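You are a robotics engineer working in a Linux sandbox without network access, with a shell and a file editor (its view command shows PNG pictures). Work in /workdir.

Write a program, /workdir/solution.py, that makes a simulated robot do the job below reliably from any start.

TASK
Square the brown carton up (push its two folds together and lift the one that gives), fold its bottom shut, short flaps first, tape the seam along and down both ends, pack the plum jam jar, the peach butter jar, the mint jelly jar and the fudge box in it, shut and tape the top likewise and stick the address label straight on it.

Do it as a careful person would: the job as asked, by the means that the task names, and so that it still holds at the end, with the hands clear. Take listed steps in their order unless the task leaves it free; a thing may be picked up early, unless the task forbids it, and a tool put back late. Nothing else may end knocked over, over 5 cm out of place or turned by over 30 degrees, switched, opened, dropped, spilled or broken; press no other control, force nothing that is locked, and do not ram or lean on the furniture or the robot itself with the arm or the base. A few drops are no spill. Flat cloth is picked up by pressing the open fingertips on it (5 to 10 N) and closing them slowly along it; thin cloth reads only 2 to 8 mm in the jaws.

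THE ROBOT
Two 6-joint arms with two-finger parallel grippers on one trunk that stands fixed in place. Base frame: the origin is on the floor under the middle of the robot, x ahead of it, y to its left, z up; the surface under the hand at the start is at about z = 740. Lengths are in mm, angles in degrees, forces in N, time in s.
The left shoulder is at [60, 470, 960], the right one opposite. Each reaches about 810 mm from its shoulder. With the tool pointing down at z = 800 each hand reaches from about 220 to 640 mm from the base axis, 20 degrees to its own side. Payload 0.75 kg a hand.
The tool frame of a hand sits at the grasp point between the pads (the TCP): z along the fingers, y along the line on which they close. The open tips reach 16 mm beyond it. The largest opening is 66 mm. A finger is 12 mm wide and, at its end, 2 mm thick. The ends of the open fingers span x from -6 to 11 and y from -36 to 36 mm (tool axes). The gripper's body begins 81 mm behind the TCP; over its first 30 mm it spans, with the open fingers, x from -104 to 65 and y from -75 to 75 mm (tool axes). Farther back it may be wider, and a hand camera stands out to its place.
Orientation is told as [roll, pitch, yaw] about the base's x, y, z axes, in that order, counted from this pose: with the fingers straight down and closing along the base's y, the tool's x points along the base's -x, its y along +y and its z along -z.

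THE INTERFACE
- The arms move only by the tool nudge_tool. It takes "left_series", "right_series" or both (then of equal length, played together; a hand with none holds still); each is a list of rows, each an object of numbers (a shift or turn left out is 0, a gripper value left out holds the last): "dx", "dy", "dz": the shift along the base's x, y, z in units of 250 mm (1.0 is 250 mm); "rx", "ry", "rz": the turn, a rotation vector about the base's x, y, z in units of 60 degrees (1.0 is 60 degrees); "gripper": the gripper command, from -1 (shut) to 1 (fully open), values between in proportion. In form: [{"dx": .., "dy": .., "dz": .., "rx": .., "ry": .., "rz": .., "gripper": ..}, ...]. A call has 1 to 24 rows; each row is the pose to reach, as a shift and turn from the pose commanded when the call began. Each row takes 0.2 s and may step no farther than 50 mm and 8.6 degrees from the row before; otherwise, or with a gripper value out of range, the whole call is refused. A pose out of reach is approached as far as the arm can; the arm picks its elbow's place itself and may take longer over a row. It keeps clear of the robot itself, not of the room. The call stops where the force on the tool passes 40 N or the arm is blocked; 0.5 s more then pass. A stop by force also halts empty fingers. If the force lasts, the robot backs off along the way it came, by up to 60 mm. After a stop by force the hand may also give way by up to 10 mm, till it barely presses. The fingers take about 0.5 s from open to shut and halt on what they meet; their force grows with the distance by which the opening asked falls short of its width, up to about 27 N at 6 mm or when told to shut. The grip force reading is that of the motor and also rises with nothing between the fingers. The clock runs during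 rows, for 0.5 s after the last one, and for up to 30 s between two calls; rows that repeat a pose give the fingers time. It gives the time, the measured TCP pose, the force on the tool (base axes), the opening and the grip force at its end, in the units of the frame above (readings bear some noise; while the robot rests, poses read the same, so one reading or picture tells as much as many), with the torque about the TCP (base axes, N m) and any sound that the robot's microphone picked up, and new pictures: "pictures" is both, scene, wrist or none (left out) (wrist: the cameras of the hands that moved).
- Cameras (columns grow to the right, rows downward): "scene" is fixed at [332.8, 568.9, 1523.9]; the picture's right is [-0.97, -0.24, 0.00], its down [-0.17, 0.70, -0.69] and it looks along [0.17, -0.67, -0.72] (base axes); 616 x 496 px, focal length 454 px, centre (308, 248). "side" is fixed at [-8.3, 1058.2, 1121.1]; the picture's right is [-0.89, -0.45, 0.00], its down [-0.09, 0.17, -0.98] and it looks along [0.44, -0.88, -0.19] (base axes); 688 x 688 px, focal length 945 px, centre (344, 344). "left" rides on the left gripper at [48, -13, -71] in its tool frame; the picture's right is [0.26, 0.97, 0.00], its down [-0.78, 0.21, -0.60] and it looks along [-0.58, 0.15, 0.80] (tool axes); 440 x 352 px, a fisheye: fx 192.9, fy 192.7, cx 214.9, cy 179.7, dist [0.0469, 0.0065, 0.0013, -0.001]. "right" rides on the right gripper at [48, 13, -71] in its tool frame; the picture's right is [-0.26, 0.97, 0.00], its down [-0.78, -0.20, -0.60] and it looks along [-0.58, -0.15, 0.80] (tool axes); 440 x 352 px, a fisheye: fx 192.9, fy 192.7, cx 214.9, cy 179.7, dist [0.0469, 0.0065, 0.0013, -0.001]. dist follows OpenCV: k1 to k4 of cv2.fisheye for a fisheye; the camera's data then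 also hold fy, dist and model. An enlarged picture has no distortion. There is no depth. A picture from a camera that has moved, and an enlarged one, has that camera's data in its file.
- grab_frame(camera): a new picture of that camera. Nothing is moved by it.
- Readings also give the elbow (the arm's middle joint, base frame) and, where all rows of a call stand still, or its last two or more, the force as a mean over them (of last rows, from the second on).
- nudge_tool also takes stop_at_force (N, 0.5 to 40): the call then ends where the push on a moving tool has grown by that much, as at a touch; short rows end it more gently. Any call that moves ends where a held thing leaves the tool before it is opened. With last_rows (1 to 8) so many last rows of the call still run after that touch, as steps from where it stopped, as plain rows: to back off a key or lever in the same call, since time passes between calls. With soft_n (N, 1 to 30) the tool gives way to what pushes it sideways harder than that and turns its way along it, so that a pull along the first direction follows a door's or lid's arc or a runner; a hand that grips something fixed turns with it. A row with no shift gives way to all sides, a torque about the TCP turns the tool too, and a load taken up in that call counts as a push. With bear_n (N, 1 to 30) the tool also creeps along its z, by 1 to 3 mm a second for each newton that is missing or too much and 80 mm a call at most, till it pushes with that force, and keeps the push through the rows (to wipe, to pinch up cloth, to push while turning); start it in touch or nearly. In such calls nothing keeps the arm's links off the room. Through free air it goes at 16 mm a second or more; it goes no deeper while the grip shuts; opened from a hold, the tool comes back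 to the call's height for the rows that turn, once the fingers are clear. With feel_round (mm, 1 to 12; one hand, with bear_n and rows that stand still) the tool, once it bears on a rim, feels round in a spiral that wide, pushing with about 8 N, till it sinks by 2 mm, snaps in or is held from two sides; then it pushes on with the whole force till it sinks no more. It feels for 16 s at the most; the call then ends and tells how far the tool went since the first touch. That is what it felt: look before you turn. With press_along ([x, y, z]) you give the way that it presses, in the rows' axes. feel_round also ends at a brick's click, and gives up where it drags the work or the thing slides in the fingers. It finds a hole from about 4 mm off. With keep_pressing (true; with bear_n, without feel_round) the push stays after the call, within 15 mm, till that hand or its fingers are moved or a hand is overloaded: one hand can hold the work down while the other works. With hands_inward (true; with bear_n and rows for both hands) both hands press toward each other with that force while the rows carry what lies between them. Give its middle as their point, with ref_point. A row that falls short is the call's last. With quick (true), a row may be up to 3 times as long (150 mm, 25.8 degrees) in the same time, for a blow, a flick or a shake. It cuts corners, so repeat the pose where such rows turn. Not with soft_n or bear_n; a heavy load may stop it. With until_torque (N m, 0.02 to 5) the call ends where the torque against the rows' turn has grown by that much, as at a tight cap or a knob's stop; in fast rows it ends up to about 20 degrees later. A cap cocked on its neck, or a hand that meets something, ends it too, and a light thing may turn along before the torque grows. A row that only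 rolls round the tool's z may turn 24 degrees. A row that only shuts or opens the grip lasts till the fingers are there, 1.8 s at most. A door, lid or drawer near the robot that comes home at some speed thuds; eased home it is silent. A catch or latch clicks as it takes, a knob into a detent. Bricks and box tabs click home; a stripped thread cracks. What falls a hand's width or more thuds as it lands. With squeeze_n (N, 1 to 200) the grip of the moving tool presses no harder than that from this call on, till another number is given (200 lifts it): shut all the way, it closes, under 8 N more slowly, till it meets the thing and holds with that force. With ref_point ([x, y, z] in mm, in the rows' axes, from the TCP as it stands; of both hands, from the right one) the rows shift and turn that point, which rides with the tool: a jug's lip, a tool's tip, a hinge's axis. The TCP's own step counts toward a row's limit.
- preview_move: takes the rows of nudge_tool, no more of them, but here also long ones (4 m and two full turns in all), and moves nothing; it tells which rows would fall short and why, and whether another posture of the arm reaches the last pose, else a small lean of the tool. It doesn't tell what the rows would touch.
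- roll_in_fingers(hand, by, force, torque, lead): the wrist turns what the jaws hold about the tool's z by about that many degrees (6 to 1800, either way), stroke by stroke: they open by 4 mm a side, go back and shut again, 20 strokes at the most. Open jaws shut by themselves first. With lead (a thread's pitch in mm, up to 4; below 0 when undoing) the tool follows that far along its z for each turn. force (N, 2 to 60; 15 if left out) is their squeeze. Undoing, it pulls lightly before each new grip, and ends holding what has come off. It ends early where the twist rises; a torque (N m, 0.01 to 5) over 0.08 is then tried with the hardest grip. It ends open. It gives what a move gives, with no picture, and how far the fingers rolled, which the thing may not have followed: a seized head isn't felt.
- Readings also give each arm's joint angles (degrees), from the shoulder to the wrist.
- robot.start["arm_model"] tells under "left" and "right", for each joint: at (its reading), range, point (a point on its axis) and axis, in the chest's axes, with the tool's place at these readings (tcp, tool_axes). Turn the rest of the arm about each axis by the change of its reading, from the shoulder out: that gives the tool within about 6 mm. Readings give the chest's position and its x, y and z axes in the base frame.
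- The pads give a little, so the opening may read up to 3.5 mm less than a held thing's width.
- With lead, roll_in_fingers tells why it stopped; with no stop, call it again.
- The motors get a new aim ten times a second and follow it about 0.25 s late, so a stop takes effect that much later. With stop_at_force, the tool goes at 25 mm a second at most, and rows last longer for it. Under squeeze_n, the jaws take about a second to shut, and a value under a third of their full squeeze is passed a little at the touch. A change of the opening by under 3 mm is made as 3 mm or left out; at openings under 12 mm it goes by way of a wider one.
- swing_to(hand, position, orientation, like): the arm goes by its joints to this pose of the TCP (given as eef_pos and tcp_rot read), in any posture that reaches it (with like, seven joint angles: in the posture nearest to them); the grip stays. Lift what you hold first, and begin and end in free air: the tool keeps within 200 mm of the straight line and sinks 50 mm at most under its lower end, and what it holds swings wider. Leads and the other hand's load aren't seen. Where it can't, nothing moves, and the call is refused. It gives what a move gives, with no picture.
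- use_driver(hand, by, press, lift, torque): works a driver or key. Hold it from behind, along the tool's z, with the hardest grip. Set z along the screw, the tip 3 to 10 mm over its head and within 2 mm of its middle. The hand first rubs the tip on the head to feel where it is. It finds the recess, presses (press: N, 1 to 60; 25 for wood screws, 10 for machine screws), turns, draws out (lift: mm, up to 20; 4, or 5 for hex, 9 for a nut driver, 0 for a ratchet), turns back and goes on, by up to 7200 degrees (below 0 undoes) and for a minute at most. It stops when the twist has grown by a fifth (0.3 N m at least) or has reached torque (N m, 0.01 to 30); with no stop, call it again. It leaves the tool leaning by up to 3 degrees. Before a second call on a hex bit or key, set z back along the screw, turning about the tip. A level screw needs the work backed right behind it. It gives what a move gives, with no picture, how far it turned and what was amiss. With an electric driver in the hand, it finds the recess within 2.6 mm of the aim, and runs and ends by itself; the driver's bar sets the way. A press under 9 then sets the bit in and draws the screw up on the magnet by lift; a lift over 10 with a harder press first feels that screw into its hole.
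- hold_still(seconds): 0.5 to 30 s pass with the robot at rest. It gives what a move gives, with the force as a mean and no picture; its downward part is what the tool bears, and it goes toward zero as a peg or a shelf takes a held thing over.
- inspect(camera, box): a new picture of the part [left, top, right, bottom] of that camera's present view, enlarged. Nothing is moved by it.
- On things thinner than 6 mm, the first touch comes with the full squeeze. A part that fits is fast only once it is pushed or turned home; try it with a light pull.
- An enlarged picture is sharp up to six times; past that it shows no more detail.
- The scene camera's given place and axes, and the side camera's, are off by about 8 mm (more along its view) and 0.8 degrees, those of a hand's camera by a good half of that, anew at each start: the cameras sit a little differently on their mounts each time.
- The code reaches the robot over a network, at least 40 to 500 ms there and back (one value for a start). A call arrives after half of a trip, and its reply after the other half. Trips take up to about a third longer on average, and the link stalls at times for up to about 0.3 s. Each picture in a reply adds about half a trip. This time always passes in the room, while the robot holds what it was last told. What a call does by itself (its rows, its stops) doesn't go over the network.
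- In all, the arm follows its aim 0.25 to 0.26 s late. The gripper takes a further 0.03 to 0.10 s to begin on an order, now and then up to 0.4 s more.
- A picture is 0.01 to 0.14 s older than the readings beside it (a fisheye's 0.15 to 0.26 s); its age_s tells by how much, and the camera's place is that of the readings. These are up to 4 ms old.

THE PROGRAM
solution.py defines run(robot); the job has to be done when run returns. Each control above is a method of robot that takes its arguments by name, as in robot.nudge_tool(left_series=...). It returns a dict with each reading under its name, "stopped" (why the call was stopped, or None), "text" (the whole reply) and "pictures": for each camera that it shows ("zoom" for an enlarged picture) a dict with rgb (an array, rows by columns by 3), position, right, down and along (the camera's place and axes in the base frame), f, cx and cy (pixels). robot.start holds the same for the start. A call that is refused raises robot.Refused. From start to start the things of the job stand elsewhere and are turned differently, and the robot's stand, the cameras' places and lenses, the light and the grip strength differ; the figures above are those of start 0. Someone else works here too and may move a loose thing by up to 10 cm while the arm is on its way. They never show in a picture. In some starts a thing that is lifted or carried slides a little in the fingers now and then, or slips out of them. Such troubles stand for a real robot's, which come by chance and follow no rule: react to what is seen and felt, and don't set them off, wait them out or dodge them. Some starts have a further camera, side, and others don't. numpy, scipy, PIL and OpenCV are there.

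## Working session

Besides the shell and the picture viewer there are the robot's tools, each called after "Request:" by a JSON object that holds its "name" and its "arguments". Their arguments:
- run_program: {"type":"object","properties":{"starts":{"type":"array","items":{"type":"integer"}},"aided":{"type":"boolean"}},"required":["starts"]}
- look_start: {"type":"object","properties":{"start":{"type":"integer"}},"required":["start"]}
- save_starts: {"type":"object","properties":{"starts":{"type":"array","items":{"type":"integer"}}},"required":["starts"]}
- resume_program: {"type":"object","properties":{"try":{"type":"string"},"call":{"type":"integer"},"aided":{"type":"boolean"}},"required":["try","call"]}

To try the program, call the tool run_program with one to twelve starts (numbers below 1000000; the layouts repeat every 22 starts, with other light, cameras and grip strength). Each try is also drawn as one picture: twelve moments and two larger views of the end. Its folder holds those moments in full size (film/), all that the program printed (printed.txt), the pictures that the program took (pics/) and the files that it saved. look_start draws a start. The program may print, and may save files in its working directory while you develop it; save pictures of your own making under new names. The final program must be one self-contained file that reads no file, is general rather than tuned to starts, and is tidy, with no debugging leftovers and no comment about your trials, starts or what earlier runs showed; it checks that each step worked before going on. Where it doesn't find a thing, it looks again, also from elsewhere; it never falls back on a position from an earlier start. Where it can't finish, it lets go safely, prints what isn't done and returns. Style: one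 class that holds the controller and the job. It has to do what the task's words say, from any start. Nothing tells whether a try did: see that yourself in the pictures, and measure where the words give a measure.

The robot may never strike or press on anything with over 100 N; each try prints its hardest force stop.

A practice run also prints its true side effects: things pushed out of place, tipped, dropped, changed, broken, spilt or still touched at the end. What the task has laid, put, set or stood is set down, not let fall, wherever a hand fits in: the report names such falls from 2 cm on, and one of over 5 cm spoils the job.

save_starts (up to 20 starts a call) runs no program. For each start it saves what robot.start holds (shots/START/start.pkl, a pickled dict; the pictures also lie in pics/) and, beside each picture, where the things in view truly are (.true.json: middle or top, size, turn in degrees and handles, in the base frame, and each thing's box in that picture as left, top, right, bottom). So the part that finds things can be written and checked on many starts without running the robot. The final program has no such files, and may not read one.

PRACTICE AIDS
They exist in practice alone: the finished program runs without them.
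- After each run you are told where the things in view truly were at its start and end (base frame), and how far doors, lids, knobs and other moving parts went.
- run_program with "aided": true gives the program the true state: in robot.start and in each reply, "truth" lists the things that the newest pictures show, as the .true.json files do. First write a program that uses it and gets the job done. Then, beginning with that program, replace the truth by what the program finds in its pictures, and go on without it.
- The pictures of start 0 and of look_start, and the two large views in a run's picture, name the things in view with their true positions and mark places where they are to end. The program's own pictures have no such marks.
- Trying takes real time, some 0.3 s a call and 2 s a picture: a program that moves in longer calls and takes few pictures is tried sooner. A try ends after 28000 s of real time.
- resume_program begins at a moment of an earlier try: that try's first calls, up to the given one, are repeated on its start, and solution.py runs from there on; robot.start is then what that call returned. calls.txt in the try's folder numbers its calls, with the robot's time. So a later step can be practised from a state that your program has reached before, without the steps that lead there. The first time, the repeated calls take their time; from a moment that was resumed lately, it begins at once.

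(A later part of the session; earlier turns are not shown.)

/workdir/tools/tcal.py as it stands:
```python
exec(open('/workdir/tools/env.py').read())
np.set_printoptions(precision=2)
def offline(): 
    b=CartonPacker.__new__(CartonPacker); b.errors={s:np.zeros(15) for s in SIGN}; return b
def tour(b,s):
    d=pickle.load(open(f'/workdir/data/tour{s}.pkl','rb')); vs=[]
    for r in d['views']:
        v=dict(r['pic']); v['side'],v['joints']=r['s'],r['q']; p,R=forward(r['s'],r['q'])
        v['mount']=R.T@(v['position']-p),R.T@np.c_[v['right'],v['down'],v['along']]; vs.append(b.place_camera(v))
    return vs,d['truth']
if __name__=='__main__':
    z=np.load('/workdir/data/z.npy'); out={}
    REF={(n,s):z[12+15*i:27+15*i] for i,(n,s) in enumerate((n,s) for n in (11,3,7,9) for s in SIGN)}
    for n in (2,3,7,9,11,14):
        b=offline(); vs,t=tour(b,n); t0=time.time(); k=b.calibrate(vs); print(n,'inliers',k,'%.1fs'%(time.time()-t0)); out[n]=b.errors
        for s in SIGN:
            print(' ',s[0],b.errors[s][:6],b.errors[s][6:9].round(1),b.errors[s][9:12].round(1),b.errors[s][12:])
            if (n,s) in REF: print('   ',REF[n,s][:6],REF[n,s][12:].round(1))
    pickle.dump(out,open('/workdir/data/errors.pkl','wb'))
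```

```bash
cd /workdir && cat src/n_shut.py src/o_tape.py src/p_label.py src/x_job.py
```

```text
    # ------------------------------------------------------------------ folding

    def hold_short_flaps(self):
        """Folds both short flaps in; the right hand's open fingers end up one on each."""
        def near(angle, out=0):
            x, z = on_flap(HALF_LENGTH, angle, 45, out)
            return self.at(-x, 18, z - 4, hand(-15, 45), 0)

        def far(angle, out=0):
            x, z = on_flap(HALF_LENGTH, angle, min(52 + angle / 3, 66), out)
            return self.at(x - 33, -14, z - 4, hand(90, 55 + min(angle, 90) / 5, 180), 66)

        for side, (point, rot, opening) in (('left', near(0, 25)), ('right', far(0, 25))):
            self.swing(side, within_reach(side, (point + Z * 70, rot)))
            self.go(side, (point, rot, opening))
        self.settle('left', 'right')
        self.move(left=[near(a) for a in (0, 15, 30, 45, 60, 75, 90, 98)],
                  right=[far(a) for a in (0, 10, 20, 30, 40, 50, 60, 70)], speed=50)
        self.trace('near')
        self.go('right', far(85), far(100), speed=40)
        self.trace('far')
        self.go('left', near(80), near(70, 30), self.at(-170, 60, 120, hand(-15, 45)), speed=80)
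        self.trace('both')

    def left_flap(self, angle, out=0):
        y, z = on_flap(HALF_WIDTH, angle, 56, out)
        return self.at(-20, y, z + 3, HOLDING, 0)

    def right_flap(self, angle, out=0):
        y, z = on_flap(HALF_WIDTH, angle, 54, out)
        return self.at(-62, -y, z + 3, hand(108, 50, 180), 0)

    def shut_top(self):
        """Ends with the left hand across the seam, holding both long flaps."""
        self.hold_short_flaps()
        point, rot, _ = self.left_flap(0, 25)
        self.swing('left', (point + Z * 70, rot))
        self.go('left', self.left_flap(0, 25))
        self.settle('left')
        self.go('left', *[self.left_flap(a) for a in (0, 15, 30, 45, 60, 75, 90, 103)], speed=50)
        self.trace('left')
        self.shift('right', Z * 100)
        self.fold_right_flap()
        self.go('left', self.left_flap(75), speed=50)
        self.hold_seam()

    def fold_right_flap(self):
        point, rot, _ = self.right_flap(0, 25)
        self.swing('right', (point + Z * 60, rot))
        self.go('right', self.right_flap(0, 25))
        self.settle('right')
        self.go('right', *[self.right_flap(a) for a in (0, 15, 30, 45, 60, 75, 90, 103)], speed=50)
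        self.trace('right')

    def hold_seam(self):
        """The left hand goes from its flap across the seam and holds both; the right lets go."""
        self.go('left', self.at(-20, 0, 22, HOLDING), self.at(-20, -17, 12, HOLDING),
                self.at(-20, -17, -14, HOLDING), speed=50)
        self.go('right', self.right_flap(80, 20), self.at(-62, -120, 100, hand(108, 50, 180), 50))
        self.trace('hold')
        self.find_carton('inverted' if self.shape == 'standing' else 'shut', 'right')

    def shut_bottom(self):
        """Turns the carton by one long flap, folds the other, then that one, and holds both."""
        start, yaw = self.things[CARTON]
        place, heading = self.work_place(), SEAM - 4
        place[2] = start[2]

        def pinch(angle, back=0, *opening):
            x, y, z = Y * HALF_WIDTH + rx(angle) @ vec(-70 - back, 0, 48)
            return self.at(x, y, z, rx(angle) @ hand(0, 8), *opening)

        above, path = (pinch(0, 70)[0] + Z * 40, pinch(0)[1]), []
        for t in np.linspace(1, 0, 7):
            self.things[CARTON] = start + (place - start) * t, yaw + (heading + 4 - yaw) * t
            path.insert(0, pinch(0))
        self.swing('left', above, *path)
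        self.go('left', pinch(0, 50, 44))
        self.settle('left')
        self.go('left', pinch(0), speed=60)
        self.grip('left', 0)
        self.trace('pinched')
        self.go('left', *path, speed=60, turn=20)
        self.things[CARTON] = place, heading
        self.trace('turned')
        self.find_carton('standing', 'right')
        self.fold_right_flap()
        self.go('left', *[pinch(a) for a in (0, 20, 40, 60, 72, 45)], speed=50)
        self.trace('rolled')
        self.go('left', pinch(45, 0, 30), pinch(45, 0), pinch(45, 60), speed=50)
        self.shift('left', vec(0, 40, 60), 0)
        self.swing('left', self.at(-20, 90, 110, HOLDING))
        self.go('left', self.left_flap(40, 15), *[self.left_flap(a) for a in (45, 60, 75)], speed=50)
        self.hold_seam()

    def on_wall(self, k, place, angle, second, lift=0, y=69):
        """Open fingertips on a long wall of the carton, tipped by `angle` from bottom up.

        They hold only while they stand nearly square to the wall, so they ride with it.
        """
        centre, yaw = place
        c, s = cos_sin(angle)
        axes = rz(yaw) @ ry(-angle)
        middle = vec(*centre[:2], TABLE + 86 * abs(c) + 103 * s + lift)
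        return tips_at(middle + axes @ vec(52, k * y, 0 if second else 63),
                       axes @ ry(180 * second) @ hand(-k * 90, 11), 66)

    def tip_over(self, second, place):
        """Squeezes the carton between both hands and gives it a quarter turn onto a new place."""
        start = self.things[CARTON]

        def wall(k, t, lift=0, y=69):
            between = [a + (b - a) * t for a, b in zip(start, place)]
            return self.on_wall(k, between, 90 * (second + t), second, lift, y)

        for side, k in SIGN.items():
            self.swing(side, wall(k, 0, 60, 110), wall(k, 0), wall(k, .5), wall(k, 1))
        self.both(lambda k: [wall(k, 0, 0, 92)])
        self.settle(*SIGN)
        self.both(lambda k: [wall(k, 0, 3)], speed=30)
        self.trace('squeezed')
        if not 140 < self.span() < 175:
            self.both(lambda k: [wall(k, 0, 0, 100), wall(k, 0, 80, 130)])
            return
        grip = np.mean([self.pose(side)[0][2] - wall(k, 0)[0][2] for side, k in SIGN.items()])
        self.both(lambda k: [wall(k, t, 22) for t in np.linspace(0, 1, 7)], speed=70, turn=25)
        self.trace('turned', round(grip, 1))
        self.move(**{side: [self.shifted(side, Z * (wall(k, 1, grip - 2)[0][2] - self.pose(side)[0][2]))]
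                     for side, k in SIGN.items()}, speed=30)
        self.trace('set down')
        self.both(lambda k: [wall(k, 1, 0, 88), wall(k, 1, 60, 100), wall(k, 1, 110, 150)], speed=80)
        self.things[CARTON] = place

    def flip(self):
        """Turns the carton the right way up, by way of one of its ends."""
        def cost(place):
            hands = [hand_outline(side, self.on_wall(k, place, 180, 1, 0, 80), 66)
                     for side, k in SIGN.items()]
            return (3 * max(0, 12 - self.clearance(np.vstack(hands), [CARTON]))
                    + np.linalg.norm(place[0] - self.work_place()))

        place = min(((self.work_place() + (x, y, 0), SEAM + 3) for x in (0, -10, -20)
                     for y in range(-25, 26, 5)), key=cost)
        self.trace('! flip to', place, cost(place))
        self.tip_over(0, place)
        self.find_carton('lying')
        self.tip_over(1, place)

    # ------------------------------------------------------------------ taping

    def gun_lying(self, raised=0, up=0):
        """The hand on the gun's handle, with the gun lying (0) or stood up on its roller (1).

        While the table bears the roller, the gun's weight can't turn it in the fingers.
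        """
        centre, yaw = self.things[GUN]
        end = ROLLER - Z * 29
        axes = rz(yaw - 25 * raised) @ ry(36 * raised**2) @ rx(90 * raised)
        rest = vec(*centre[:2], TABLE + 29 + 13 * math.hypot(*axes[:2, 2]) + up)
        point = rest + rz(yaw) @ (end - GUN_CENTRE) + axes @ (self.gun_grip[0] - end)
        return point, axes @ self.gun_grip[1]

    def grip_gun(self):
        self.gun_grip = GUN_GRIP
        point, rot = self.gun_lying()[0], self.gun_lying(.11)[1]
        self.swing_joints('right', self.postures('right', (point - rot[:, 2] * 130, rot))[1])
        self.go('right', (point - rot[:, 2] * 50, rot, 50))
        self.settle('right')
        self.go('right', (point, rot), speed=60)
        self.grip('right', 0)

    def leave_gun(self):
        self.let_go('right', 60)
        self.shift('right', -130 * self.goal('right')[1][:, 2])

    def widen_gap(self):
        """Slides the gun aside for the time being, where it leaves too little room to work in."""
        low, high = self.gap()
        centre, yaw = self.gun_home = self.things[GUN]
        side = rectangle(154, 62, 20) @ rz(yaw).T + (*centre[:2], TABLE)
        shift = 0
        while (high - low + shift < 480
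               and self.clearance(side - Y * (shift + 5), (CARTON, GUN)) > 18):
            shift += 5
        if shift > 25:
            self.grip_gun()
            self.shift('right', -Y * shift, speed=40)
            self.things[GUN] = centre - Y * shift, yaw
            self.leave_gun()
            self.still_there(GUN, 'right')

    def take_gun(self):
        self.grip_gun()
        self.payload['right'] = .45
        self.go('right', *[self.gun_lying(t) for t in np.linspace(.2, 1, 9)], turn=25)
        self.go('right', self.gun_lying(1, 30), self.gun_lying(1, self.things[CARTON][0][2] - 660))

    def put_gun_back(self):
        self.go('right', self.gun_lying(1, self.things[CARTON][0][2] - 660))
        self.measure_gun()
        self.go('right', self.gun_lying(1, 30))
        self.settle('right', within=3)
        self.go('right', self.gun_lying(1), speed=40)
        self.go('right', *[self.gun_lying(t) for t in np.linspace(.9, .11, 9)], turn=25)
        self.trace('! laid')
        self.leave_gun()

    def roller_at(self, x, z, pitch, twist=0):
        """The hand that puts the roller here over the seam; a twist of the wrist presses it on."""
        centre, yaw = self.things[CARTON]
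        axes = rz(yaw) @ ry(pitch) @ rx(90)
        point = centre + rz(yaw) @ vec(x, 0, z) + axes @ (self.gun_grip[0] - ROLLER)
        return point, rz(yaw) @ ry(pitch + twist) @ rx(90) @ self.gun_grip[1]

    def roll(self, *places, speed=30):
        self.go('right', *[self.roller_at(*place) for place in places], speed=speed, turn=15)
        self.tape_report(places[-1])

    def roller_push(self):
        """The level force at the roller, along the seam, that would explain the wrist's torque."""
        point, rot = self.pose('right')
        lever = rot @ self.gun_grip[1].T @ (ROLLER - self.gun_grip[0])
        return self.torque('right') @ rz(self.things[CARTON][1])[:, 1] / lever[2] * 1000

    def roll_on_wall(self, k, heights, pitch):
        """Rolls along the far (1) or near (-1) end wall, pressing hard enough for the tape to take."""
        free, twist = self.roller_push(), 20
        self.roll((k * 116, heights[0], pitch), speed=50)
        for z in heights:
            self.roll((k * 110, z, pitch, k * twist))
            while k * (self.roller_push() - free) < 5.7 and twist < 35:
                twist += 4
                self.roll((k * 110, z, pitch, k * twist))
        return k * twist

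    def press_on_top(self, x, z, pitch):
        """Rolls to a place on the seam; gives the height to aim at for the right pressure."""
        self.roll((x, z, pitch), speed=40)
        give = self.pose('right')[0][2] - self.goal('right')[0][2]
        return np.clip(z + give - 22, -22, 0)

    def tape_seam(self):
        """One strip up the far end, along the seam and down the near end. True if it ran unbroken."""
        self.roll((160, 100, 50), (155, 80, 68), (150, 55, 84), speed=120)
        self.measure_gun()
        self.roll((145, -45, 84), speed=80)
        self.settle('right', within=3)
        self.sounds = []
        self.roll_on_wall(1, (-45, -32, -20, -8), 84)
        far = self.sounds.count('rip')
        self.roll((116, -8, 84))
        self.measure_gun()
        self.roll((116, 26, 86))
        self.settle('right', within=6)
        self.roll((90, 24, 88), (82, 4, 88))
        z = self.press_on_top(72, -8, 88)
        z = self.press_on_top(55, z, 88)
        self.go('left', self.shifted('left', Z * 50), self.at(-20, 50, 40, HOLDING),
                self.at(-20, 50, -14, HOLDING), speed=60)
        z = self.press_on_top(-20, z, 86)
        z = self.press_on_top(-75, z, 84)
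        self.roll((-100, z, 82), (-128, z + 5, 78))
        top = self.sounds.count('rip') - far
        self.roll((-132, -14, 40))
        self.measure_gun()
        self.roll((-132, -14, 40))
        self.settle('right', within=3)
        twist = self.roll_on_wall(-1, (-14, -32, -52), 40)
        near, unbroken = self.sounds.count('rip') - far - top, 'snap' not in self.sounds
        for pitch in (47, 54, 60, 66):
            self.roll((-110, -52, pitch, twist))
            if self.sounds[-1:] == ['snap']:
                break
        self.roll((-125, -52, 48), (-150, -50, 48), (-150, 50, 48), speed=60)
        self.go('left', self.shifted('left', Z * 70), self.shifted('left', vec(30, 100, 100)))
        self.roll((0, 120, 45), speed=100)
        self.trace('! taped', far, top, near, unbroken)
        return far >= 2 and top >= 4 and near >= 2 and unbroken

    # ------------------------------------------------------------------ labelling

    def label_pinch(self, heading, up=0, back=0):
        """The left hand on the corner of the label that stands out from the feeder."""
        centre, yaw = self.things[LABEL]
        axes = rz(yaw + 90)
        point = centre + axes @ (vec(-49, 22, up) - rz(heading) @ X * back)
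        return tips_at(point, axes @ hand(heading, 15, -90))

    def take_label(self):
        def room(heading):
            poses = [self.label_pinch(heading, 0, back) for back in (0, 45)]
            wrists = [point - rot[:, 2] * HAND for point, rot in poses]
            return min(min(wrist[0] for wrist in wrists) - 240, 0) - abs(heading + 70)

        heading = max(range(-80, -44, 10), key=room)
        self.swing('left', self.label_pinch(heading, 110, 60), self.label_pinch(heading),
                   self.at(-49, 51, 20, hand(heading, 15, -90)))
        self.go('left', self.label_pinch(heading, 0, 45) + (24,))
        self.settle('left')
        self.still_there(LABEL, 'left')
        self.go('left', self.label_pinch(heading), speed=30)
        self.grip('left', 0)
        self.trace('label', heading)
        axes = rz(self.things[LABEL][1] + 90)
        self.go('left', *[self.shifted('left', axes @ shift)
                          for shift in ((0, 0, 15), (-20, 0, 40), (-60, 0, 80))], speed=30)
        return heading

    def stick_label(self):
        """Lays the label on the left top flap, along the seam, and presses it on."""
        heading = self.take_label()

        def laid(z, pitch, droop):
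            return self.at(-49, 51, z, ry(-droop) @ hand(heading, pitch, -90))

        def dab(x, y, z):
            return self.at(x, y, z, hand(90, 60), 50)

        self.swing('right', dab(0, -60, 150)[:2])
        self.go('left', self.shifted('left', Z * 50), laid(90, 8, 15))
        self.settle('left')
        self.look('left')
        self.go('left', laid(40, 8, 15), laid(25, 8, 12), laid(14, 12, 5), laid(7, 15, 0), speed=30)
        self.go('right', dab(22, 22, 30))
        self.go('right', dab(22, 22, -6), speed=40)
        self.trace('pressed')
        self.grip('left', 14)
        self.shift('left', -40 * self.goal('left')[1][:, 2], speed=30)
        self.shift('left', vec(0, 60, 100), 66)
        for x, y in ((22, 57), (22, 5), (-22, 5), (-22, 30), (-22, 57)):
            self.go('right', self.shifted('right', Z * 26), dab(x, y, 20), dab(x, y, -6), speed=70)
        self.shift('right', vec(0, -80, 120), 66)

    # ------------------------------------------------------------------ the job

    def open_carton(self):
        for height in (5.5, 6.5, 4.5, 7.3, 5.5, 3.5):
            self.line_up_flat()
            if self.square(height):
                self.find_carton('tube')
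                return
        raise Unfinished('the carton would not square up')

    def make_bottom(self):
        self.stand_up()
        self.find_carton('standing')
        self.crease_short_flaps()
        self.find_carton('standing')

    def tape(self):
        self.take_gun()
        self.tape_seam()
        if self.shape == 'shut':
            self.things[GUN] = self.gun_home
        self.put_gun_back()
        self.find_carton(self.shape)

    def top(self):
        self.find_carton('open')
        self.shut_top()

    def label(self):
        self.stick_label()
        self.find_carton('shut')

    def steps(self):
        return [('survey', self.survey), ('lane', self.clear_lane), ('open', self.open_carton),
                ('stand', self.make_bottom), ('bottom', self.shut_bottom), ('tape1', self.tape),
                ('flip', self.flip), ('pack', self.pack), ('top', self.top), ('tape2', self.tape),
                ('label', self.label)]
```

```bash
cd /workdir && cat exp/dev.py mk tools/env.py tools/data.py tools/dry.py; cat /tmp/p2.py; ls /tmp/*.py; ls data
```

```text
import pickle, base64, json, time, zlib, traceback
np.set_printoptions(precision=1, suppress=True, linewidth=170)
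V=vec; K=tuple(SIGN.items()); TN={GUN:'red tape gun'}
class Tap:
    def __init__(s,r,b): s.r,s.b=r,b
    def __getattr__(s,n):
        f=getattr(s.r,n)
        if n in('start','Refused'): return f
        def g(**k):
            o=f(**k)
            if o.get('pictures'): s.b.note(o)
            return o
        return g
def log(*a):
    with open('log.txt','a') as f: print(' '.join(' '.join(map(str,a)).split()),file=f)
class Dev(CartonPacker):
    SPY=('open','flip')
    SKIP=('robot','reply','truth','fresh','views','saved')
    def __init__(self, robot):
        if 'left_eef_pos' not in robot.start: robot.start.update(robot.hold_still(seconds=.5))
        self.truth={}; self.fresh={}; self.saved=[]; self.step=''
        super().__init__(Tap(robot,self)); self.note(robot.start)
        if ST: self.__dict__.update(pickle.loads(zlib.decompress(base64.b64decode(ST))))
    def state(self, tag):
        d={k:v for k,v in self.__dict__.items() if k not in self.SKIP}
        with open('state.txt','a') as f: f.write(json.dumps([tag,self.reply['time'],base64.b64encode(zlib.compress(pickle.dumps(d))).decode()])+'\n')
    def note(self, r):
        t=r.get('truth') or []
        if isinstance(t,dict): t=t['things']
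        self.fresh={x['name']:x for x in t}; self.truth.update(self.fresh)
    def look(self,side):
        v=super().look(side); self.saved.append(dict(v,truth=dict(self.fresh),step=self.step,time=self.reply['time'],things=dict(self.things),by=traceback.extract_stack()[-2].name)); return v
    def plan_rows(self, paths, speed, turn):
        for s in paths:
            m=max(reach(s,*w[:2]) for w in paths[s])
            if m>604: log('  ! far',s,round(m))
        rows=super().plan_rows(paths,speed,turn)
        for s in paths:
            q=min((r[s][0] for r in rows),key=joint_room)
            if joint_room(q)<1: log('  ! limit',s,q)
            if min(abs(r[s][0][4]) for r in rows)<8: log('  ! singular',s)
        return rows
    def extra(self):
        x=[l[:110] for l in self.reply['text'].split('\n') if l and not l.startswith(('left_','right_','time','chest')) and 'joints allow' not in l and 'stops so far' not in l and not (l.startswith('heard') and self.step.startswith('tape') and 'thud' not in l)]
        if x: log('  !',[f.name+':%d'%f.lineno for f in traceback.extract_stack() if f.name not in('go','move','both','shift','grip','extra','swing','swing_joints','run_steps')][-1],x)
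    def move(self,*a,**k):
        ok=super().move(*a,**k); self.extra(); return ok
    def swing_joints(self,*a):
        ok=super().swing_joints(*a)
        if not ok: self.extra()
        return ok
    def trace(self, *tag):
        if self.SPY and self.step in self.SPY and not str(tag[0]).startswith(('!','room','floor','dragged')):
            self.zoom('scene',V(*self.things[CARTON][0][:2],830),260); t=self.fresh
            if CARTON in t: c,a=carton_truth(t,self.shape,self.things[CARTON][1]); tag+=('C',c[:2].round(),a,'t%g'%t[CARTON]['tilt'])
            if self.step=='open': tag+=tuple('w%.0f'%(180-x['now'] if 'back' in n else x['now']) for n,x in t.items() if n.endswith('wall'))[:1]
        log(*tag,*['| %s e%s F%s o%.0f'%(s[0],np.round(self.pose(s)[0]-self.goal(s)[0]).astype(int),np.round(self.force(s)).astype(int),self.opening(s)) for s in SIGN])
    def snap(self, cam): return self.robot.grab_frame(camera=cam)
    def zoom(self, cam, p, half):
        c=self.cams.get(cam)
        if not c: return
        d=np.asarray(p,float)-c['position']; z=d@c['along']
        u=c['cx']+c['f']*(d@c['right'])/z; v=c['cy']+c['f']*(d@c['down'])/z; h=c['f']*half/z; H,W=2*c['cy'],2*c['cx']; hw=h*W/H
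        return self.robot.inspect(camera=cam,box=[int(max(0,u-hw)),int(max(0,v-h)),int(min(W,u+hw)),int(min(H,v+h))])
    def angles(self,t): return ' '.join('%s=%g'%(''.join(w[0] for w in n.split()[2:]),x['now']) for n,x in sorted(t.items()) if 'now' in x)
    def run_steps(self,first=None,last=None):
        if not ST: self.cams={c:{k:v for k,v in p.items() if k!='rgb'} for c,p in self.robot.start['pictures'].items() if c in('scene','side')}
        st=self.steps(); names=[n for n,_ in st]
        try:
            for n,f in st[names.index(first or names[0]):names.index(last or names[-1])+1]:
                self.step=n; log('==',n,round(self.reply['time'])); f(); self.state(n)
            print('through',n,round(self.reply['time']))
        except Exception as e:
            print('FAILED in',self.step,repr(e)[:120]); log('FAILED',repr(e)[:150],[f.name+':%d'%f.lineno for f in traceback.extract_tb(e.__traceback__)][1:6]); self.snap('scene'); self.snap('left'); self.snap('right')
        finally: pickle.dump(dict(views=self.saved,errors=self.errors),open('views.pkl','wb'))
def carton_truth(t,shape,near):
    f=t[CARTON]; c=V(*f['centre']); a=f['yaw']+90
    if shape=='flat': return V(*c[:2],TABLE)+rz(a)@V(0,-72,0),wrap(a)
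    if shape=='tube': return V(*c[:2],TABLE),wrap(a)
    if shape=='lying':
        w=[V(*x['centre']) for n,x in t.items() if n in(CARTON,CARTON+' back wall')]
        if len(w)==2: a=bearing((w[0]-w[1])[:2])+90; a=near+wrap(a-near,180); c=(w[0]+w[1])/2
        else: a=near; c=c+rz(a)@Y*74.5*np.sign((V(400,0,0)-c)@rz(a)@Y)
        c=c+rz(a)@X*36; return V(*c[:2],946),a
    up=shape in('open','shut'); c=c+rz(a)@X*(-74.5 if up else 74.5)
    return V(*c[:2],840 if up else 911),near+wrap(a-90-near,180)
class Aided(Dev):
    def is_bare(self,spot): return True
    def take(self,t,n):
        x=t.get(TN.get(n,n))
        if x: self.things[n]=V(*x['centre']),x['yaw']
        return x
    def find_all(self,views):
        for n in ITEMS+(GUN,FEEDER,LABEL): self.take(self.truth,n)
        self.things[CARTON]=carton_truth(self.truth,'flat',0)
    def still_there(self,n,side):
        old=self.things[n][0]; self.look(side)
        if not self.take(self.fresh,n): self.snap('scene'); self.take(self.fresh,n)
        d=np.linalg.norm((self.things[n][0]-old)[:2])
        if d>12: log('MOVED',n,old,self.things[n][0])
        return d<12
    def find_carton(self,shape,*sides):
        n=len(self.saved); self.watch(*(sides or SIGN)); t={}
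        for v in self.saved[n:]: t.update(v['truth']); v['shape']=shape
        for cam in self.cams:
            if CARTON not in t: self.snap(cam); t={**self.fresh,**t}
        if CARTON not in t: log('! no truth'); self.shape=shape; return self.things[CARTON]
        for v in self.saved[n:]: v['all']=t
        self.shape=shape; self.things[CARTON]=carton_truth(t,shape,self.things[CARTON][1])
        for m in ITEMS:
            if m in self.things: self.take(t,m)
        c,a=self.things[CARTON]; log('C',shape,c,a,'tilt',t[CARTON]['tilt'],self.angles(t),*[m[:4]+str(np.round(rz(-a)@(V(*t[m]['centre'])-c)).astype(int))+str(t[m]['tilt'] or '') for m in ITEMS+(LABEL,) if m in t and np.linalg.norm(V(*t[m]['centre'])-c)<130])
        w=[x['now'] if 'left' in m or 'right' in m else 180-x['now'] for m,x in t.items() if m.endswith('wall')]
        self.skew=90-np.mean(w)
        if shape=='tube' and abs(self.skew)>30: raise Unfinished('not squared')
        if shape not in('flat','tube','lying') and abs(t[CARTON]['tilt']-90)>12: raise Unfinished('tilted')
        return self.things[CARTON]
    def measure_gun(b):
        p,R=b.pose('right'); G=R@b.gun_grip[1].T; c=p+G@(V(150,0,0)-b.gun_grip[0]); b.look('right'); g=gun_truth(b.fresh,G)
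        for cam in b.cams:
            if not g: b.zoom(cam,c,130); g=gun_truth(b.fresh,G)
        gr=g[1].T@(p-g[0]); a=to_rotvec(g[1].T@R@RG.T); log('  grip',gr,a); b.saved[-1]['gun']=g
        b.gun_grip=V(gr[0],0,gr[2]),ry(a[1])@RG
    def tape_report(b,l):
        W=rz(b.things[CARTON][1]); log(np.round(l).astype(int),'p%.1f'%b.roller_push(),'e',np.round(W.T@(b.pose('right')[0]-b.goal('right')[0])).astype(int),'F%.0f'%b.force('right')[2],''.join(s[0] for s in b.sounds))
RG=rz(180)@DOWN
def gun_truth(t,G0):
    t=t.get('red tape gun')
    if not t or 'handles' not in t: return None
    H=V(*t['handles'][0]); d=V(*t['centre'])-H
    def f(x):
        G=Rotation.from_rotvec(x).as_matrix()@G0
        return np.r_[G@V(94.3,17.2,0)-d,(math.degrees(math.acos(G[2,2]))-t['tilt'])*1.5,x*.5]
    r=least_squares(f,V(.01,.01,.01)); return H,Rotation.from_rotvec(r.x).as_matrix()@G0
def chk(tag,s,poses,kg=0,n=6):
    ps=[poses[0][:2]]+[blend(a,b,(i+1)/n) for a,b in zip(poses,poses[1:]) for i in range(n)]; o=[]
    for q in inverse(s,*ps[0]):
        qs=[q]
        for p in ps[1:]: qs.append(min((x+360*np.round((qs[-1]-x)/360) for x in inverse(s,*p)),key=lambda x:np.abs(x-qs[-1]).sum()))
        o.append('room %d bend %d'%(min(map(joint_room,qs)),min(abs(q[4]) for q in qs)))
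    print(tag,s,'reach %d load %.1f'%(max(reach(s,*p) for p in ps),max(shoulder_load(inverse(s,*p)[0],kg) for p in ps)),'| A',o[0],'| B',o[1])
#!/bin/bash
# usage: ./mk CLASS [first [last [run start tag]]]   builds a dev solution.py; prints the call number to resume from
cd /workdir; cat src/[a-y]_*.py > solution.py
python3 - "$@" >> solution.py <<'P'
import json,sys,glob
a=sys.argv[1:]+['']*6; st=None
if a[3]:
    d='/workdir/runs/%03d_start%s'%(int(a[3]),a[4])
    tag,t,st=[x for x in map(json.loads,open(d+'/state.txt')) if str(x[0])==a[5]][-1]
    n=[l.split()[0] for l in open(d+'/calls.txt') if l.split()[0].isdigit() and float(l.split()[1])<=t+.051][-1]
    print('resume',d,n,file=sys.stderr)
print('\nST=',repr(st)); print(open('/workdir/exp/dev.py').read())
print(open(a[0]).read() if a[0].endswith('.py') else 'def run(robot): %s(robot).run_steps(%r,%r)'%tuple(a[:3]))
P
python3 -c "import ast;ast.parse(open('/workdir/solution.py').read())"
import glob
exec(''.join(open(f).read() for f in sorted(glob.glob('/workdir/src/[a-y]_*.py')))+'\nST=None\n'+open('/workdir/exp/dev.py').read())
import sys; sys.path.insert(0,'/workdir/tools')
exec(open('/workdir/tools/tcal.py').read().split("if __name__")[0]); from summ import truth as shot_truth
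from PIL import Image
def run_views(run,s):
    d=pickle.load(open('/workdir/runs/%03d_start%d/views.pkl'%(run,s),'rb')); b=offline(); b.errors=d['errors']; return b,[b.place_camera(v) for v in d['views']]
def tours():
    E=pickle.load(open('/workdir/data/errors.pkl','rb'))
    for n in (2,3,14):
        b=offline(); b.errors=E[n]; vs,t=tour(b,n); yield n,b,vs,{**shot_truth(n),**t}
    for f in sorted(glob.glob('/workdir/runs/*/views.pkl')):
        r,s=f.split('/')[3].split('_start'); b,vs=run_views(int(r),int(s)); vs=[v for v in vs if v['by']=='survey'][:26]
        if vs and int(s) not in tours.seen:
            tours.seen.add(int(s)); t=dict(shot_truth(int(s)%22)) if int(s)<22 else {}
            for v in vs: t.update(v['truth'])
            yield int(s),b,vs,t
tours.seen={2,3,14}
def sheet(ims,cols,path='/workdir/view/a.jpg'):
    h,w=ims[0].shape[:2]; M=np.zeros((h*((len(ims)-1)//cols+1),w*cols,3),'u1')
    for i,m in enumerate(ims): M[i//cols*h:][:h,i%cols*w:][:,:w]=m if m.ndim==3 else m[...,None]
    Image.fromarray(M).save(path,quality=88)
def draw(b,v,solids,col,im=None):
    im=v['rgb'].copy() if im is None else im
    for _,c in solids:
        n=len(c); prs=[(i,j) for i in range(n) for j in range(i) if (n==8 and bin(i^j).count('1')==1) or (n==4 and i^j!=3) or (n>8 and i-j==2)]
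        for i,j in prs: cv2.polylines(im,[(b.project(v,np.linspace(c[i],c[j],9))*16).astype(np.int32)],False,col,1,cv2.LINE_AA,4)
    return im
def load(run,s):
    b,vs=run_views(run,s); b.table_tint={s:np.zeros(3) for s in SIGN}; b.balance_colours(vs[:26]); return b,vs
# kinematic dry run of the whole job on a layout: ideal robot, ideal world
import sys,os; sys.path.insert(0,'/workdir/tools')
exec(open('/workdir/tools/env.py').read()); from summ import truth
os.chdir('/tmp')
class Dry(Aided):
    def __init__(s,n):
        s.truth={}; s.fresh={}; s.saved=[]; s.cams={}
        for m in range(n%22,40,22): s.truth.update(truth(m))
        s.truth.setdefault('red tape gun',dict(centre=[439,s.truth[CARTON]['centre'][1]-345,769],yaw=6))
        if FEEDER not in s.truth: s.truth[FEEDER]=dict(centre=[420,s.truth[CARTON]['centre'][1]+298,777],yaw=-90)
        f=s.truth[FEEDER]; s.truth[LABEL]=dict(centre=V(*f['centre'][:2],815)+rz(f['yaw']+90)@V(-26,0,0),yaw=f['yaw'])
        s.reply={'stopped':None,'text':'','time':0}
        for a in SIGN: s.reply.update({a+'_joint angles':np.insert(TOUR[-1],2,0),a+'_opening':50,a+'_contact_force':[0]*3,a+'_wrist_torque':[0]*3})
        r=s.reply; CartonPacker.__init__(s,type('R',(),dict(start=r))()); s.notes=[]; s.nflat=0
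    def where(s): return [f.name for f in traceback.extract_stack() if f.name not in('go','move','both','shift','grip','swing','swing_joints','where','check','roll','settle','lower','press_on_top','roll_on_wall')][-1]
    def check(s,a,q,extra=''):
        w=[]
        if joint_room(q)<2: w.append('limit%d'%np.argmin(np.minimum(q-JOINT_LOW,JOINT_HIGH-q)))
        if abs(q[4])<8: w.append('singular')
        if shoulder_load(q,s.payload[a])>13: w.append('load')
        p,R=forward(a,q); wr=p-R[:,2]*HAND
        if np.linalg.norm(wr-SHOULDER[a])>602: w.append('far')
        o=hand_outline(a,(p,R),30)
        if ((o[:,0]<190)&(o[:,2]<845)).any(): w.append('platform')
        if np.linalg.norm((wr-SHOULDER[a])[:2])<150 and s.where()!='survey': w.append('base')
        for n in (GUN,FEEDER)+ITEMS:
            if n in s.things and not (n==GUN and (s.payload[a]>.3 or 'gun' in s.where())) and not (n in ITEMS and s.where() in('pick','put_in','set_aside','let_go','come_to','turn_box','rise')) and not (n==FEEDER and s.where()=='take_label'):
                c=s.clearance(o,[m for m in s.things if m!=n])
                if c<0: w.append('hit '+n[:5]+' L%d'%[f.lineno for f in traceback.extract_stack() if f.name==s.where()][-1])
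        for x in w:
            x='%s/%s:%s'%(s.where(),a[0],x)
            if x not in s.notes: s.notes.append(x)
    def setq(s,a,q): s.aim[a]=q; s.reply[a+'_joint angles']=np.insert(q,2,0)
    def move(s,speed=150.,turn=35.,hold=0,options=None,**paths):
        rows=CartonPacker.plan_rows(s,paths,max(speed,100),35)
        for r in rows:
            for a in paths: s.check(a,r[a][0]); s.setq(a,r[a][0])
        return True
    def swing_joints(s,a,q): s.check(a,q); s.setq(a,q); return True
    def go(s,a,*w,**k):
        if traceback.extract_stack()[-2].name=='swing': s.notes.append('via:'+s.where()[:9])
        return s.move(**{a:w},**k)
    def look(s,a): pass
    def calibrate(s,v): pass
    def tips(s,a):
        s.nt=getattr(s,'nt',0)+1; return V(0,SIGN[a]*(175 if s.nt<3 else 170),0)
    def span(s): return 155 if s.shape!='flat' else CartonPacker.span(s)
    def holds(s,a,n): return True
    def still_there(s,n,a): return True
    def measure_gun(s): s.gun_grip=V(40,0,-3),ry(0)@RG
    def trace(s,*t):
        if 0: s.notes.append(' '.join(str(x)[:24] for x in t))
        if t[0]=='picked' and t[3]: s.notes.append('awkward '+t[1][:4])
        if t[0]=='turned' and s.where()=='trace' and s.shape in('open','flat') : s.notes.append('turnbox')
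    def tape_report(s,l): pass
    def find_carton(s,shape,*sides):
        s.watch(*(sides or SIGN)); s.shape=shape; c,a=s.things[CARTON]; lo,hi=s.gap()
        if shape=='flat':
            s.nflat+=1
            if s.nflat>1: c,a=s.next_stop(a)
        if shape=='tube': s.skew=12; c=c+rz(a)@Y*72; pass
        if shape not in('flat','tube'): c=V(*c[:2],840 if shape in('open','shut') else 911)
        s.things[CARTON]=c,a; return c,a
for n in map(int,sys.argv[1:] or range(22)):
    b=Dry(n)
    try:
        for _,f in b.steps(): f()
    except Unfinished as e: b.notes.append(repr(e))
    print(n,'gap %d'%(b.gap()[1]-b.gap()[0]),'; '.join(b.notes))
exec(open('/workdir/tools/env.py').read()); exec(open('/workdir/tools/data.py').read())
import time
rng=np.random.default_rng(0); R={}
for run,s in [(int(a.split('_')[0]),int(a.split('_')[1])) for a in sys.argv[1:]]:
    b,vs=run_views(run,s); b.table_tint={s:np.zeros(3) for s in SIGN}; b.balance_colours(vs[:26]); G={}
    for v in vs:
        if 'all' in v: G.setdefault(id(v['all']),[]).append(v)
    for g in G.values():
        sh=g[0]['shape']; t=g[0]['all']; c,a=carton_truth(t,sh,g[0]['things'][CARTON][1]); x=pickle.load(open('/workdir/data/gauge.pkl','rb'))[s]; c=rz(x[2])@c+(*x[:2],0); a+=x[2]
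        b.things={CARTON:(c+V(*rng.normal(0,20,2),0),a+rng.normal(0,10))}; t0=time.time()
        shape,p,yaw,ang,pur=b.fit_carton(g,[sh]); w=[x['now'] if 'left' in m or 'right' in m else 180-x['now'] for m,x in t.items() if m.endswith('wall')]
        R.setdefault(sh+str(len(g)),[]).append((*(rz(-a)@(p-c))[:2],yaw-a,ang-(np.mean(w) if sh=='tube' else 0),pur,time.time()-t0,s))
pickle.dump(R,open('/tmp/R%s.pkl'%sys.argv[1],'wb'))
/tmp/c1.py
/tmp/c2.py
/tmp/c3.py
/tmp/c4.py
/tmp/e.py
/tmp/f.py
/tmp/f2.py
/tmp/h.py
/tmp/l.py
/tmp/l1.py
/tmp/l2.py
/tmp/l3.py
/tmp/m1.py
/tmp/p.py
/tmp/p1.py
/tmp/p2.py
/tmp/p2r.py
/tmp/p3.py
/tmp/p4.py
/tmp/t.py
/tmp/t1.py
/tmp/t2.py
/tmp/t3.py
/tmp/t4.py
cal.pkl
cal11.json
cal3.json
cal7.json
cal9.json
errors.pkl
gauge.pkl
gun50.pkl
play11.pkl
play2.pkl
play7.pkl
tour11.pkl
tour14.pkl
tour2.pkl
tour3.pkl
tour7.pkl
tour9.pkl
z.npy
```

```bash
cd /workdir && for f in p1 p3 p4 p2r; do echo "--- $f"; cat /tmp/$f.py; done; cat tools/tcal.py | head -40; cat tools/summ.py | head -30; cat tools/sub.py; cat lg pv; ls runs | tail -30
```

```text
--- p1
exec(open('/workdir/tools/env.py').read()); exec(open('/workdir/tools/data.py').read())
ims=[]
for s,shape,side in ((0,'flat','left'),(3,'tube','left'),(9,'tube','right'),(11,'standing','left'),(12,'inverted','right'),(7,'lying','left'),(14,'open','right'),(7,'shut','left')):
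    b,vs=run_views(79,s); b.table_tint={s:np.zeros(3) for s in SIGN}; b.balance_colours(vs[:26])
    v=[v for v in vs if v.get('shape')==shape and v['side']==side][0]; t=b.tints(v)
    ims+=[v['rgb'],np.clip(np.dstack([t[...,1],t[...,0],t[...,0]])*400+40,0,255)*t[...,3:]]
sheet(ims,4)
--- p3
exec(open('/workdir/tools/env.py').read()); exec(open('/workdir/tools/data.py').read())
ims=[]
for s,sh in ((7,'standing'),(12,'inverted'),(5,'flat'),(14,'standing')):
    b,vs=load(79,s); G={}
    for v in vs:
        if v.get('shape')==sh: G.setdefault(id(v['all']),[]).append(v)
    g=[g for g in G.values() if len(g)==2][0]
    c,a=carton_truth(g[0]['all'],sh,g[0]['things'][CARTON][1]); b.things={CARTON:(c,a)}
    shape,p,yaw,ang,pur=b.fit_carton(g,[sh]); print(s,sh,c,a,p,yaw,ang,pur)
    for v in g: ims.append(draw(b,v,carton_solids(sh,*p[:2],yaw,ang),(255,0,255),draw(b,v,carton_solids(sh,*c[:2],a,90*(sh=='inverted')),(0,255,0))))
sheet(ims,4)
--- p4
exec(open('/workdir/tools/env.py').read()); exec(open('/workdir/tools/data.py').read())
G=pickle.load(open('/workdir/data/gauge.pkl','rb')); ims=[]
for run,s in ((79,7),(79,14),(79,9),(79,12),(77,2),(79,0)):
    b,vs=load(run,s); x=G[s]; o=[]
    for v in vs:
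        if v['by']!='still_there': continue
        p,R=b.true_pose(v['side'],v['joints']); t=v['truth']
        c=[(np.linalg.norm((V(*t[TN.get(n,n)]['centre'])-p)[:2]),n) for n in ITEMS+(GUN,LABEL) if TN.get(n,n) in t]
        if not c: o.append('none'); continue
        n=min(c)[1]; tt=t[TN.get(n,n)]; c=rz(x[2])@V(*tt['centre'])+(*x[:2],0)
        f,q,y=b.locate(n,[v],c,(12,12),[0] if n in JARS else tt['yaw']+np.arange(-9,10,6))
        f2=b.locate(n,[v],c+(0,70,0),(12,12),[tt['yaw']])[0]
        o.append('%s h%d %.2f/%.2f %s%s'%(n[:2],p[2]-740,f,f2,np.round((q-c)[:2]).astype(int),'' if n in JARS else ' %.0f'%(y-tt['yaw']-x[2])))
        if s==7 and len(ims)<4 or n==FUDGE and s==14 and len(ims)<7 or n==LABEL: ims.append(v['rgb']*(.6+.4*b.unhidden(v)[...,None]))
    print(s,' | '.join(o))
sheet(ims,4)
--- p2r
import pickle,glob,numpy as np
np.set_printoptions(precision=1,suppress=True,linewidth=170); R={}
for f in glob.glob('/tmp/R*_*.pkl'):
    for k,v in pickle.load(open(f,'rb')).items(): R.setdefault(k,[]).extend(v)
for k,v in R.items():
    v=np.array(v); print(k,len(v),'med',np.median(v[:,:4],0),'min',v[:,:4].min(0),'max',v[:,:4].max(0),'pur %.2f'%v[:,4].min(),'t%.1f'%v[:,5].mean(),'bad',v[np.abs(v[:,:3]).max(1)>6,6])
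exec(open('/workdir/tools/env.py').read())
np.set_printoptions(precision=2)
def offline(): 
    b=CartonPacker.__new__(CartonPacker); b.errors={s:np.zeros(15) for s in SIGN}; return b
def tour(b,s):
    d=pickle.load(open(f'/workdir/data/tour{s}.pkl','rb')); vs=[]
    for r in d['views']:
        v=dict(r['pic']); v['side'],v['joints']=r['s'],r['q']; p,R=forward(r['s'],r['q'])
        v['mount']=R.T@(v['position']-p),R.T@np.c_[v['right'],v['down'],v['along']]; vs.append(b.place_camera(v))
    return vs,d['truth']
if __name__=='__main__':
    z=np.load('/workdir/data/z.npy'); out={}
    REF={(n,s):z[12+15*i:27+15*i] for i,(n,s) in enumerate((n,s) for n in (11,3,7,9) for s in SIGN)}
    for n in (2,3,7,9,11,14):
        b=offline(); vs,t=tour(b,n); t0=time.time(); k=b.calibrate(vs); print(n,'inliers',k,'%.1fs'%(time.time()-t0)); out[n]=b.errors
        for s in SIGN:
            print(' ',s[0],b.errors[s][:6],b.errors[s][6:9].round(1),b.errors[s][9:12].round(1),b.errors[s][12:])
            if (n,s) in REF: print('   ',REF[n,s][:6],REF[n,s][12:].round(1))
    pickle.dump(out,open('/workdir/data/errors.pkl','wb'))
import json,glob,sys,pickle
def truth(s):
    d={}
    for f in sorted(glob.glob(f'/workdir/shots/{s}/pics/*.true.json')):
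        for t in json.load(open(f))['things']:
            d.setdefault(t['name'],t)
    return d
if __name__=='__main__':
  for s in range(22):
    d=truth(s)
    print('---',s, len(glob.glob(f'/workdir/shots/{s}/pics/*.true.json')))
    for n,t in d.items():
        if 'flap' in n: continue
        print('  ',n,{k:v for k,v in t.items() if k in('centre','top','size','yaw','handles','pivot','now')})
def sub(f,a,b):
    s=open('/workdir/'+(f if '/' in f else 'src/'+f)).read(); assert a in s,(f,a); open('/workdir/'+(f if '/' in f else 'src/'+f),'w').write(s.replace(a,b))
def cut(f,a,b,new):
    p='/workdir/'+(f if '/' in f else 'src/'+f); s=open(p).read(); i=s.index(a); j=s.index(b,i) if b else len(s); open(p,'w').write(s[:i]+new+s[j:])
#!/bin/bash
# usage: ./lg run start [from-step [width]]
f=/workdir/runs/$(printf %03d $1)_start$2/log.txt
sed -n "/^== ${3:-}/,\$p" $f | grep -v '^File\|^\^\|^~\|^self\.' | sed 's/\[ /[/g; s/brown carton//g' | cut -c1-${4:-170}
#!/bin/bash
# usage: ./pv run cols width [first last]: montage of the run's pictures to view/a.jpg
d=$(ls -d runs/$(printf %03d $1)*); f=$(ls $d/pics/*.png | grep -v /000_ | sed -n "${4:-1},${5:-99}p")
python3 tools/mont.py view/a.jpg $2 $3 $f
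066_start2
066_start5
067_start2
068_start2
069_start2
070_start0
070_start14
070_start2
070_start5
071_start2
072_start2
073_start2
074_start2
075_start2
076_start2
077_start0
077_start14
077_start2
077_start5
077_start7
077_start9
078_start5
079_start0
079_start11
079_start12
079_start14
079_start3
079_start5
079_start7
079_start9
```

```bash
cd /workdir && cat /tmp/p.py; echo ------; cat /tmp/l.py | head -30; python3 tools/summ.py | grep -v wall | cut -c1-120 | head -40
```

```text
import sys; sys.path.insert(0,'/workdir/tools')
from env import *
import itertools
def model(side,o):
    P=[]
    for k in (1,-1):
        for x,t,z in ((6,2,16),(15,13,-12),(24,24,-40),(22,24,-72)): P+=[(x,k*(o/2+t),z),(-x,k*(o/2+t),z)]
        for x,y in ((15,75),(23,40),(30,0)): P+=[(x,k*y,-80),(-x,k*y,-80),(x,k*y,-102),(-x,k*y,-102)]
        P+=[(x,k*15-SIGN[side]*13,z) for x,z in ((65,-74),(44,-60),(56,-92))]
        P+=[(x,k*21,z) for x,z in ((-100,-92),(-110,-118),(-80,-102),(-62,-111),(-40,-114))]
        P+=[(x,k*y,z) for x,y,z in ((18,15,-125),(30,30,-140),(30,30,-170),(-30,30,-170))]
    return np.array(P,float)
def clear(P):
    d=np.minimum(100-abs(P[...,0]),73-abs(P[...,1])); h=P[...,2]-914
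    return np.where(h>0,np.hypot(np.maximum(d,0),h),d).min(-1)
def best(side,C,az,x,y,z,o,tilts,heads=range(-180,180,5),rolls=(0,180)):
    M=model(side,o); res=[]
    for h,t,r in itertools.product(heads,tilts,rolls):
        R=hand(h,90-t,r); p=V(x,y,z); pw=V(*C,0)+rz(az)@p
        rr=reach(side,pw,rz(az)@R)
        if rr<598: res.append((round(clear(p+M@R.T)),h,t,r,round(rr)))
    return max(res) if res else None
if __name__=='__main__':
  for C,az in (((400,0),0),((415,0),-18)):
    for s in SIGN:
        print(C,az,s)
        for y in (32,0,-32): print(y,[best(s,C,az,x,y,806,58,range(0,36,5)) for x in (-62,-35,0,35,62)])
------
exec(open('/workdir/tools/env.py').read())
import sys; sys.path.insert(0,'/workdir/tools')
from summ import truth
for n in range(22):
    t=truth(n); g=t.get('red tape gun'); f=t.get(FEEDER); c=t.get(CARTON)
    s=lambda x:'%4d %4d %4d'%(x['centre'][0],x['centre'][1],x['yaw']) if x else '   -    -    -'
    print('%2d'%n,'gun',s(g),'| feeder',s(f),'| carton',s(c),'|',*['(%d,%d)'%tuple(t[m]['centre'][:2]) if m in t else '-' for m in ITEMS])
--- 0 4
   brown carton {'centre': [447.0, 60.0, 742.0], 'size': [200.0, 96.0, 4.0], 'yaw': -79.0}
   plum jam jar {'centre': [674.0, 227.0, 773.0], 'size': [52.0, 52.0, 66.0], 'yaw': -86.0}
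   brown carton inside {'top': [406.0, 53.0, 816.0], 'size': [188.0, 133.0], 'yaw': -79.0}
   peach butter jar {'centre': [618.0, 63.0, 773.0], 'size': [52.0, 52.0, 66.0], 'yaw': -141.0}
   mint jelly jar {'centre': [595.0, -428.0, 773.0], 'size': [52.0, 52.0, 66.0], 'yaw': 21.0}
   fudge box {'centre': [455.0, -438.0, 760.0], 'size': [80.0, 45.0, 40.0], 'yaw': -142.0}
   address label {'centre': [457.0, 285.0, 815.0], 'size': [76.0, 114.0, 0.0], 'yaw': -54.0}
   red tape gun {'centre': [439.0, -263.0, 769.0], 'size': [307.0, 125.0, 58.0], 'yaw': 6.0, 'handles': [[347.0, -290.0,
   label feeder {'centre': [479.0, 301.0, 777.0], 'size': [120.0, 118.0, 75.0], 'yaw': -54.0}
--- 1 4
   brown carton {'centre': [465.0, 32.0, 742.0], 'size': [200.0, 96.0, 4.0], 'yaw': -90.0}
   plum jam jar {'centre': [465.0, 185.0, 773.0], 'size': [52.0, 52.0, 66.0], 'yaw': -122.0}
   brown carton inside {'top': [423.0, 32.0, 816.0], 'size': [188.0, 133.0], 'yaw': -90.0}
   peach butter jar {'centre': [686.0, 249.0, 773.0], 'size': [52.0, 52.0, 66.0], 'yaw': 137.0}
   mint jelly jar {'centre': [575.0, -487.0, 773.0], 'size': [52.0, 52.0, 66.0], 'yaw': 116.0}
   fudge box {'centre': [468.0, -491.0, 760.0], 'size': [80.0, 45.0, 40.0], 'yaw': -56.0}
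   address label {'centre': [415.0, 330.0, 815.0], 'size': [76.0, 114.0, 0.0], 'yaw': -90.0}
   label feeder {'centre': [441.0, 330.0, 777.0], 'size': [120.0, 118.0, 75.0], 'yaw': -90.0}
--- 2 4
   brown carton {'centre': [465.0, 82.0, 742.0], 'size': [200.0, 96.0, 4.0], 'yaw': -90.0}
   plum jam jar {'centre': [665.0, 209.0, 773.0], 'size': [52.0, 52.0, 66.0], 'yaw': -21.0}
   brown carton inside {'top': [423.0, 82.0, 816.0], 'size': [188.0, 133.0], 'yaw': -90.0}
   peach butter jar {'centre': [664.0, 446.0, 773.0], 'size': [52.0, 52.0, 66.0], 'yaw': -117.0}
   mint jelly jar {'centre': [583.0, -393.0, 773.0], 'size': [52.0, 52.0, 66.0], 'yaw': -55.0}
   fudge box {'centre': [712.0, -365.0, 760.0], 'size': [80.0, 45.0, 40.0], 'yaw': 94.0}
   address label {'centre': [415.0, 380.0, 815.0], 'size': [76.0, 114.0, 0.0], 'yaw': -90.0}
   label feeder {'centre': [441.0, 380.0, 777.0], 'size': [120.0, 118.0, 75.0], 'yaw': -90.0}
--- 3 4
   brown carton {'centre': [419.0, 161.0, 742.0], 'size': [200.0, 96.0, 4.0], 'yaw': -101.0}
   plum jam jar {'centre': [563.0, 370.0, 773.0], 'size': [52.0, 52.0, 66.0], 'yaw': 15.0}
   brown carton inside {'top': [378.0, 169.0, 816.0], 'size': [188.0, 133.0], 'yaw': -101.0}
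   peach butter jar {'centre': [584.0, 476.0, 773.0], 'size': [52.0, 52.0, 66.0], 'yaw': -104.0}
   mint jelly jar {'centre': [501.0, -444.0, 773.0], 'size': [52.0, 52.0, 66.0], 'yaw': -145.0}
   fudge box {'centre': [684.0, -348.0, 760.0], 'size': [80.0, 45.0, 40.0], 'yaw': -18.0}
   address label {'centre': [407.0, 449.0, 815.0], 'size': [76.0, 114.0, 0.0], 'yaw': -56.0}
   label feeder {'centre': [428.0, 463.0, 777.0], 'size': [120.0, 118.0, 75.0], 'yaw': -56.0}
--- 4 4
   brown carton {'centre': [409.0, -12.0, 742.0], 'size': [200.0, 96.0, 4.0], 'yaw': -74.0}
   plum jam jar {'centre': [569.0, 288.0, 773.0], 'size': [52.0, 52.0, 66.0], 'yaw': 84.0}
```

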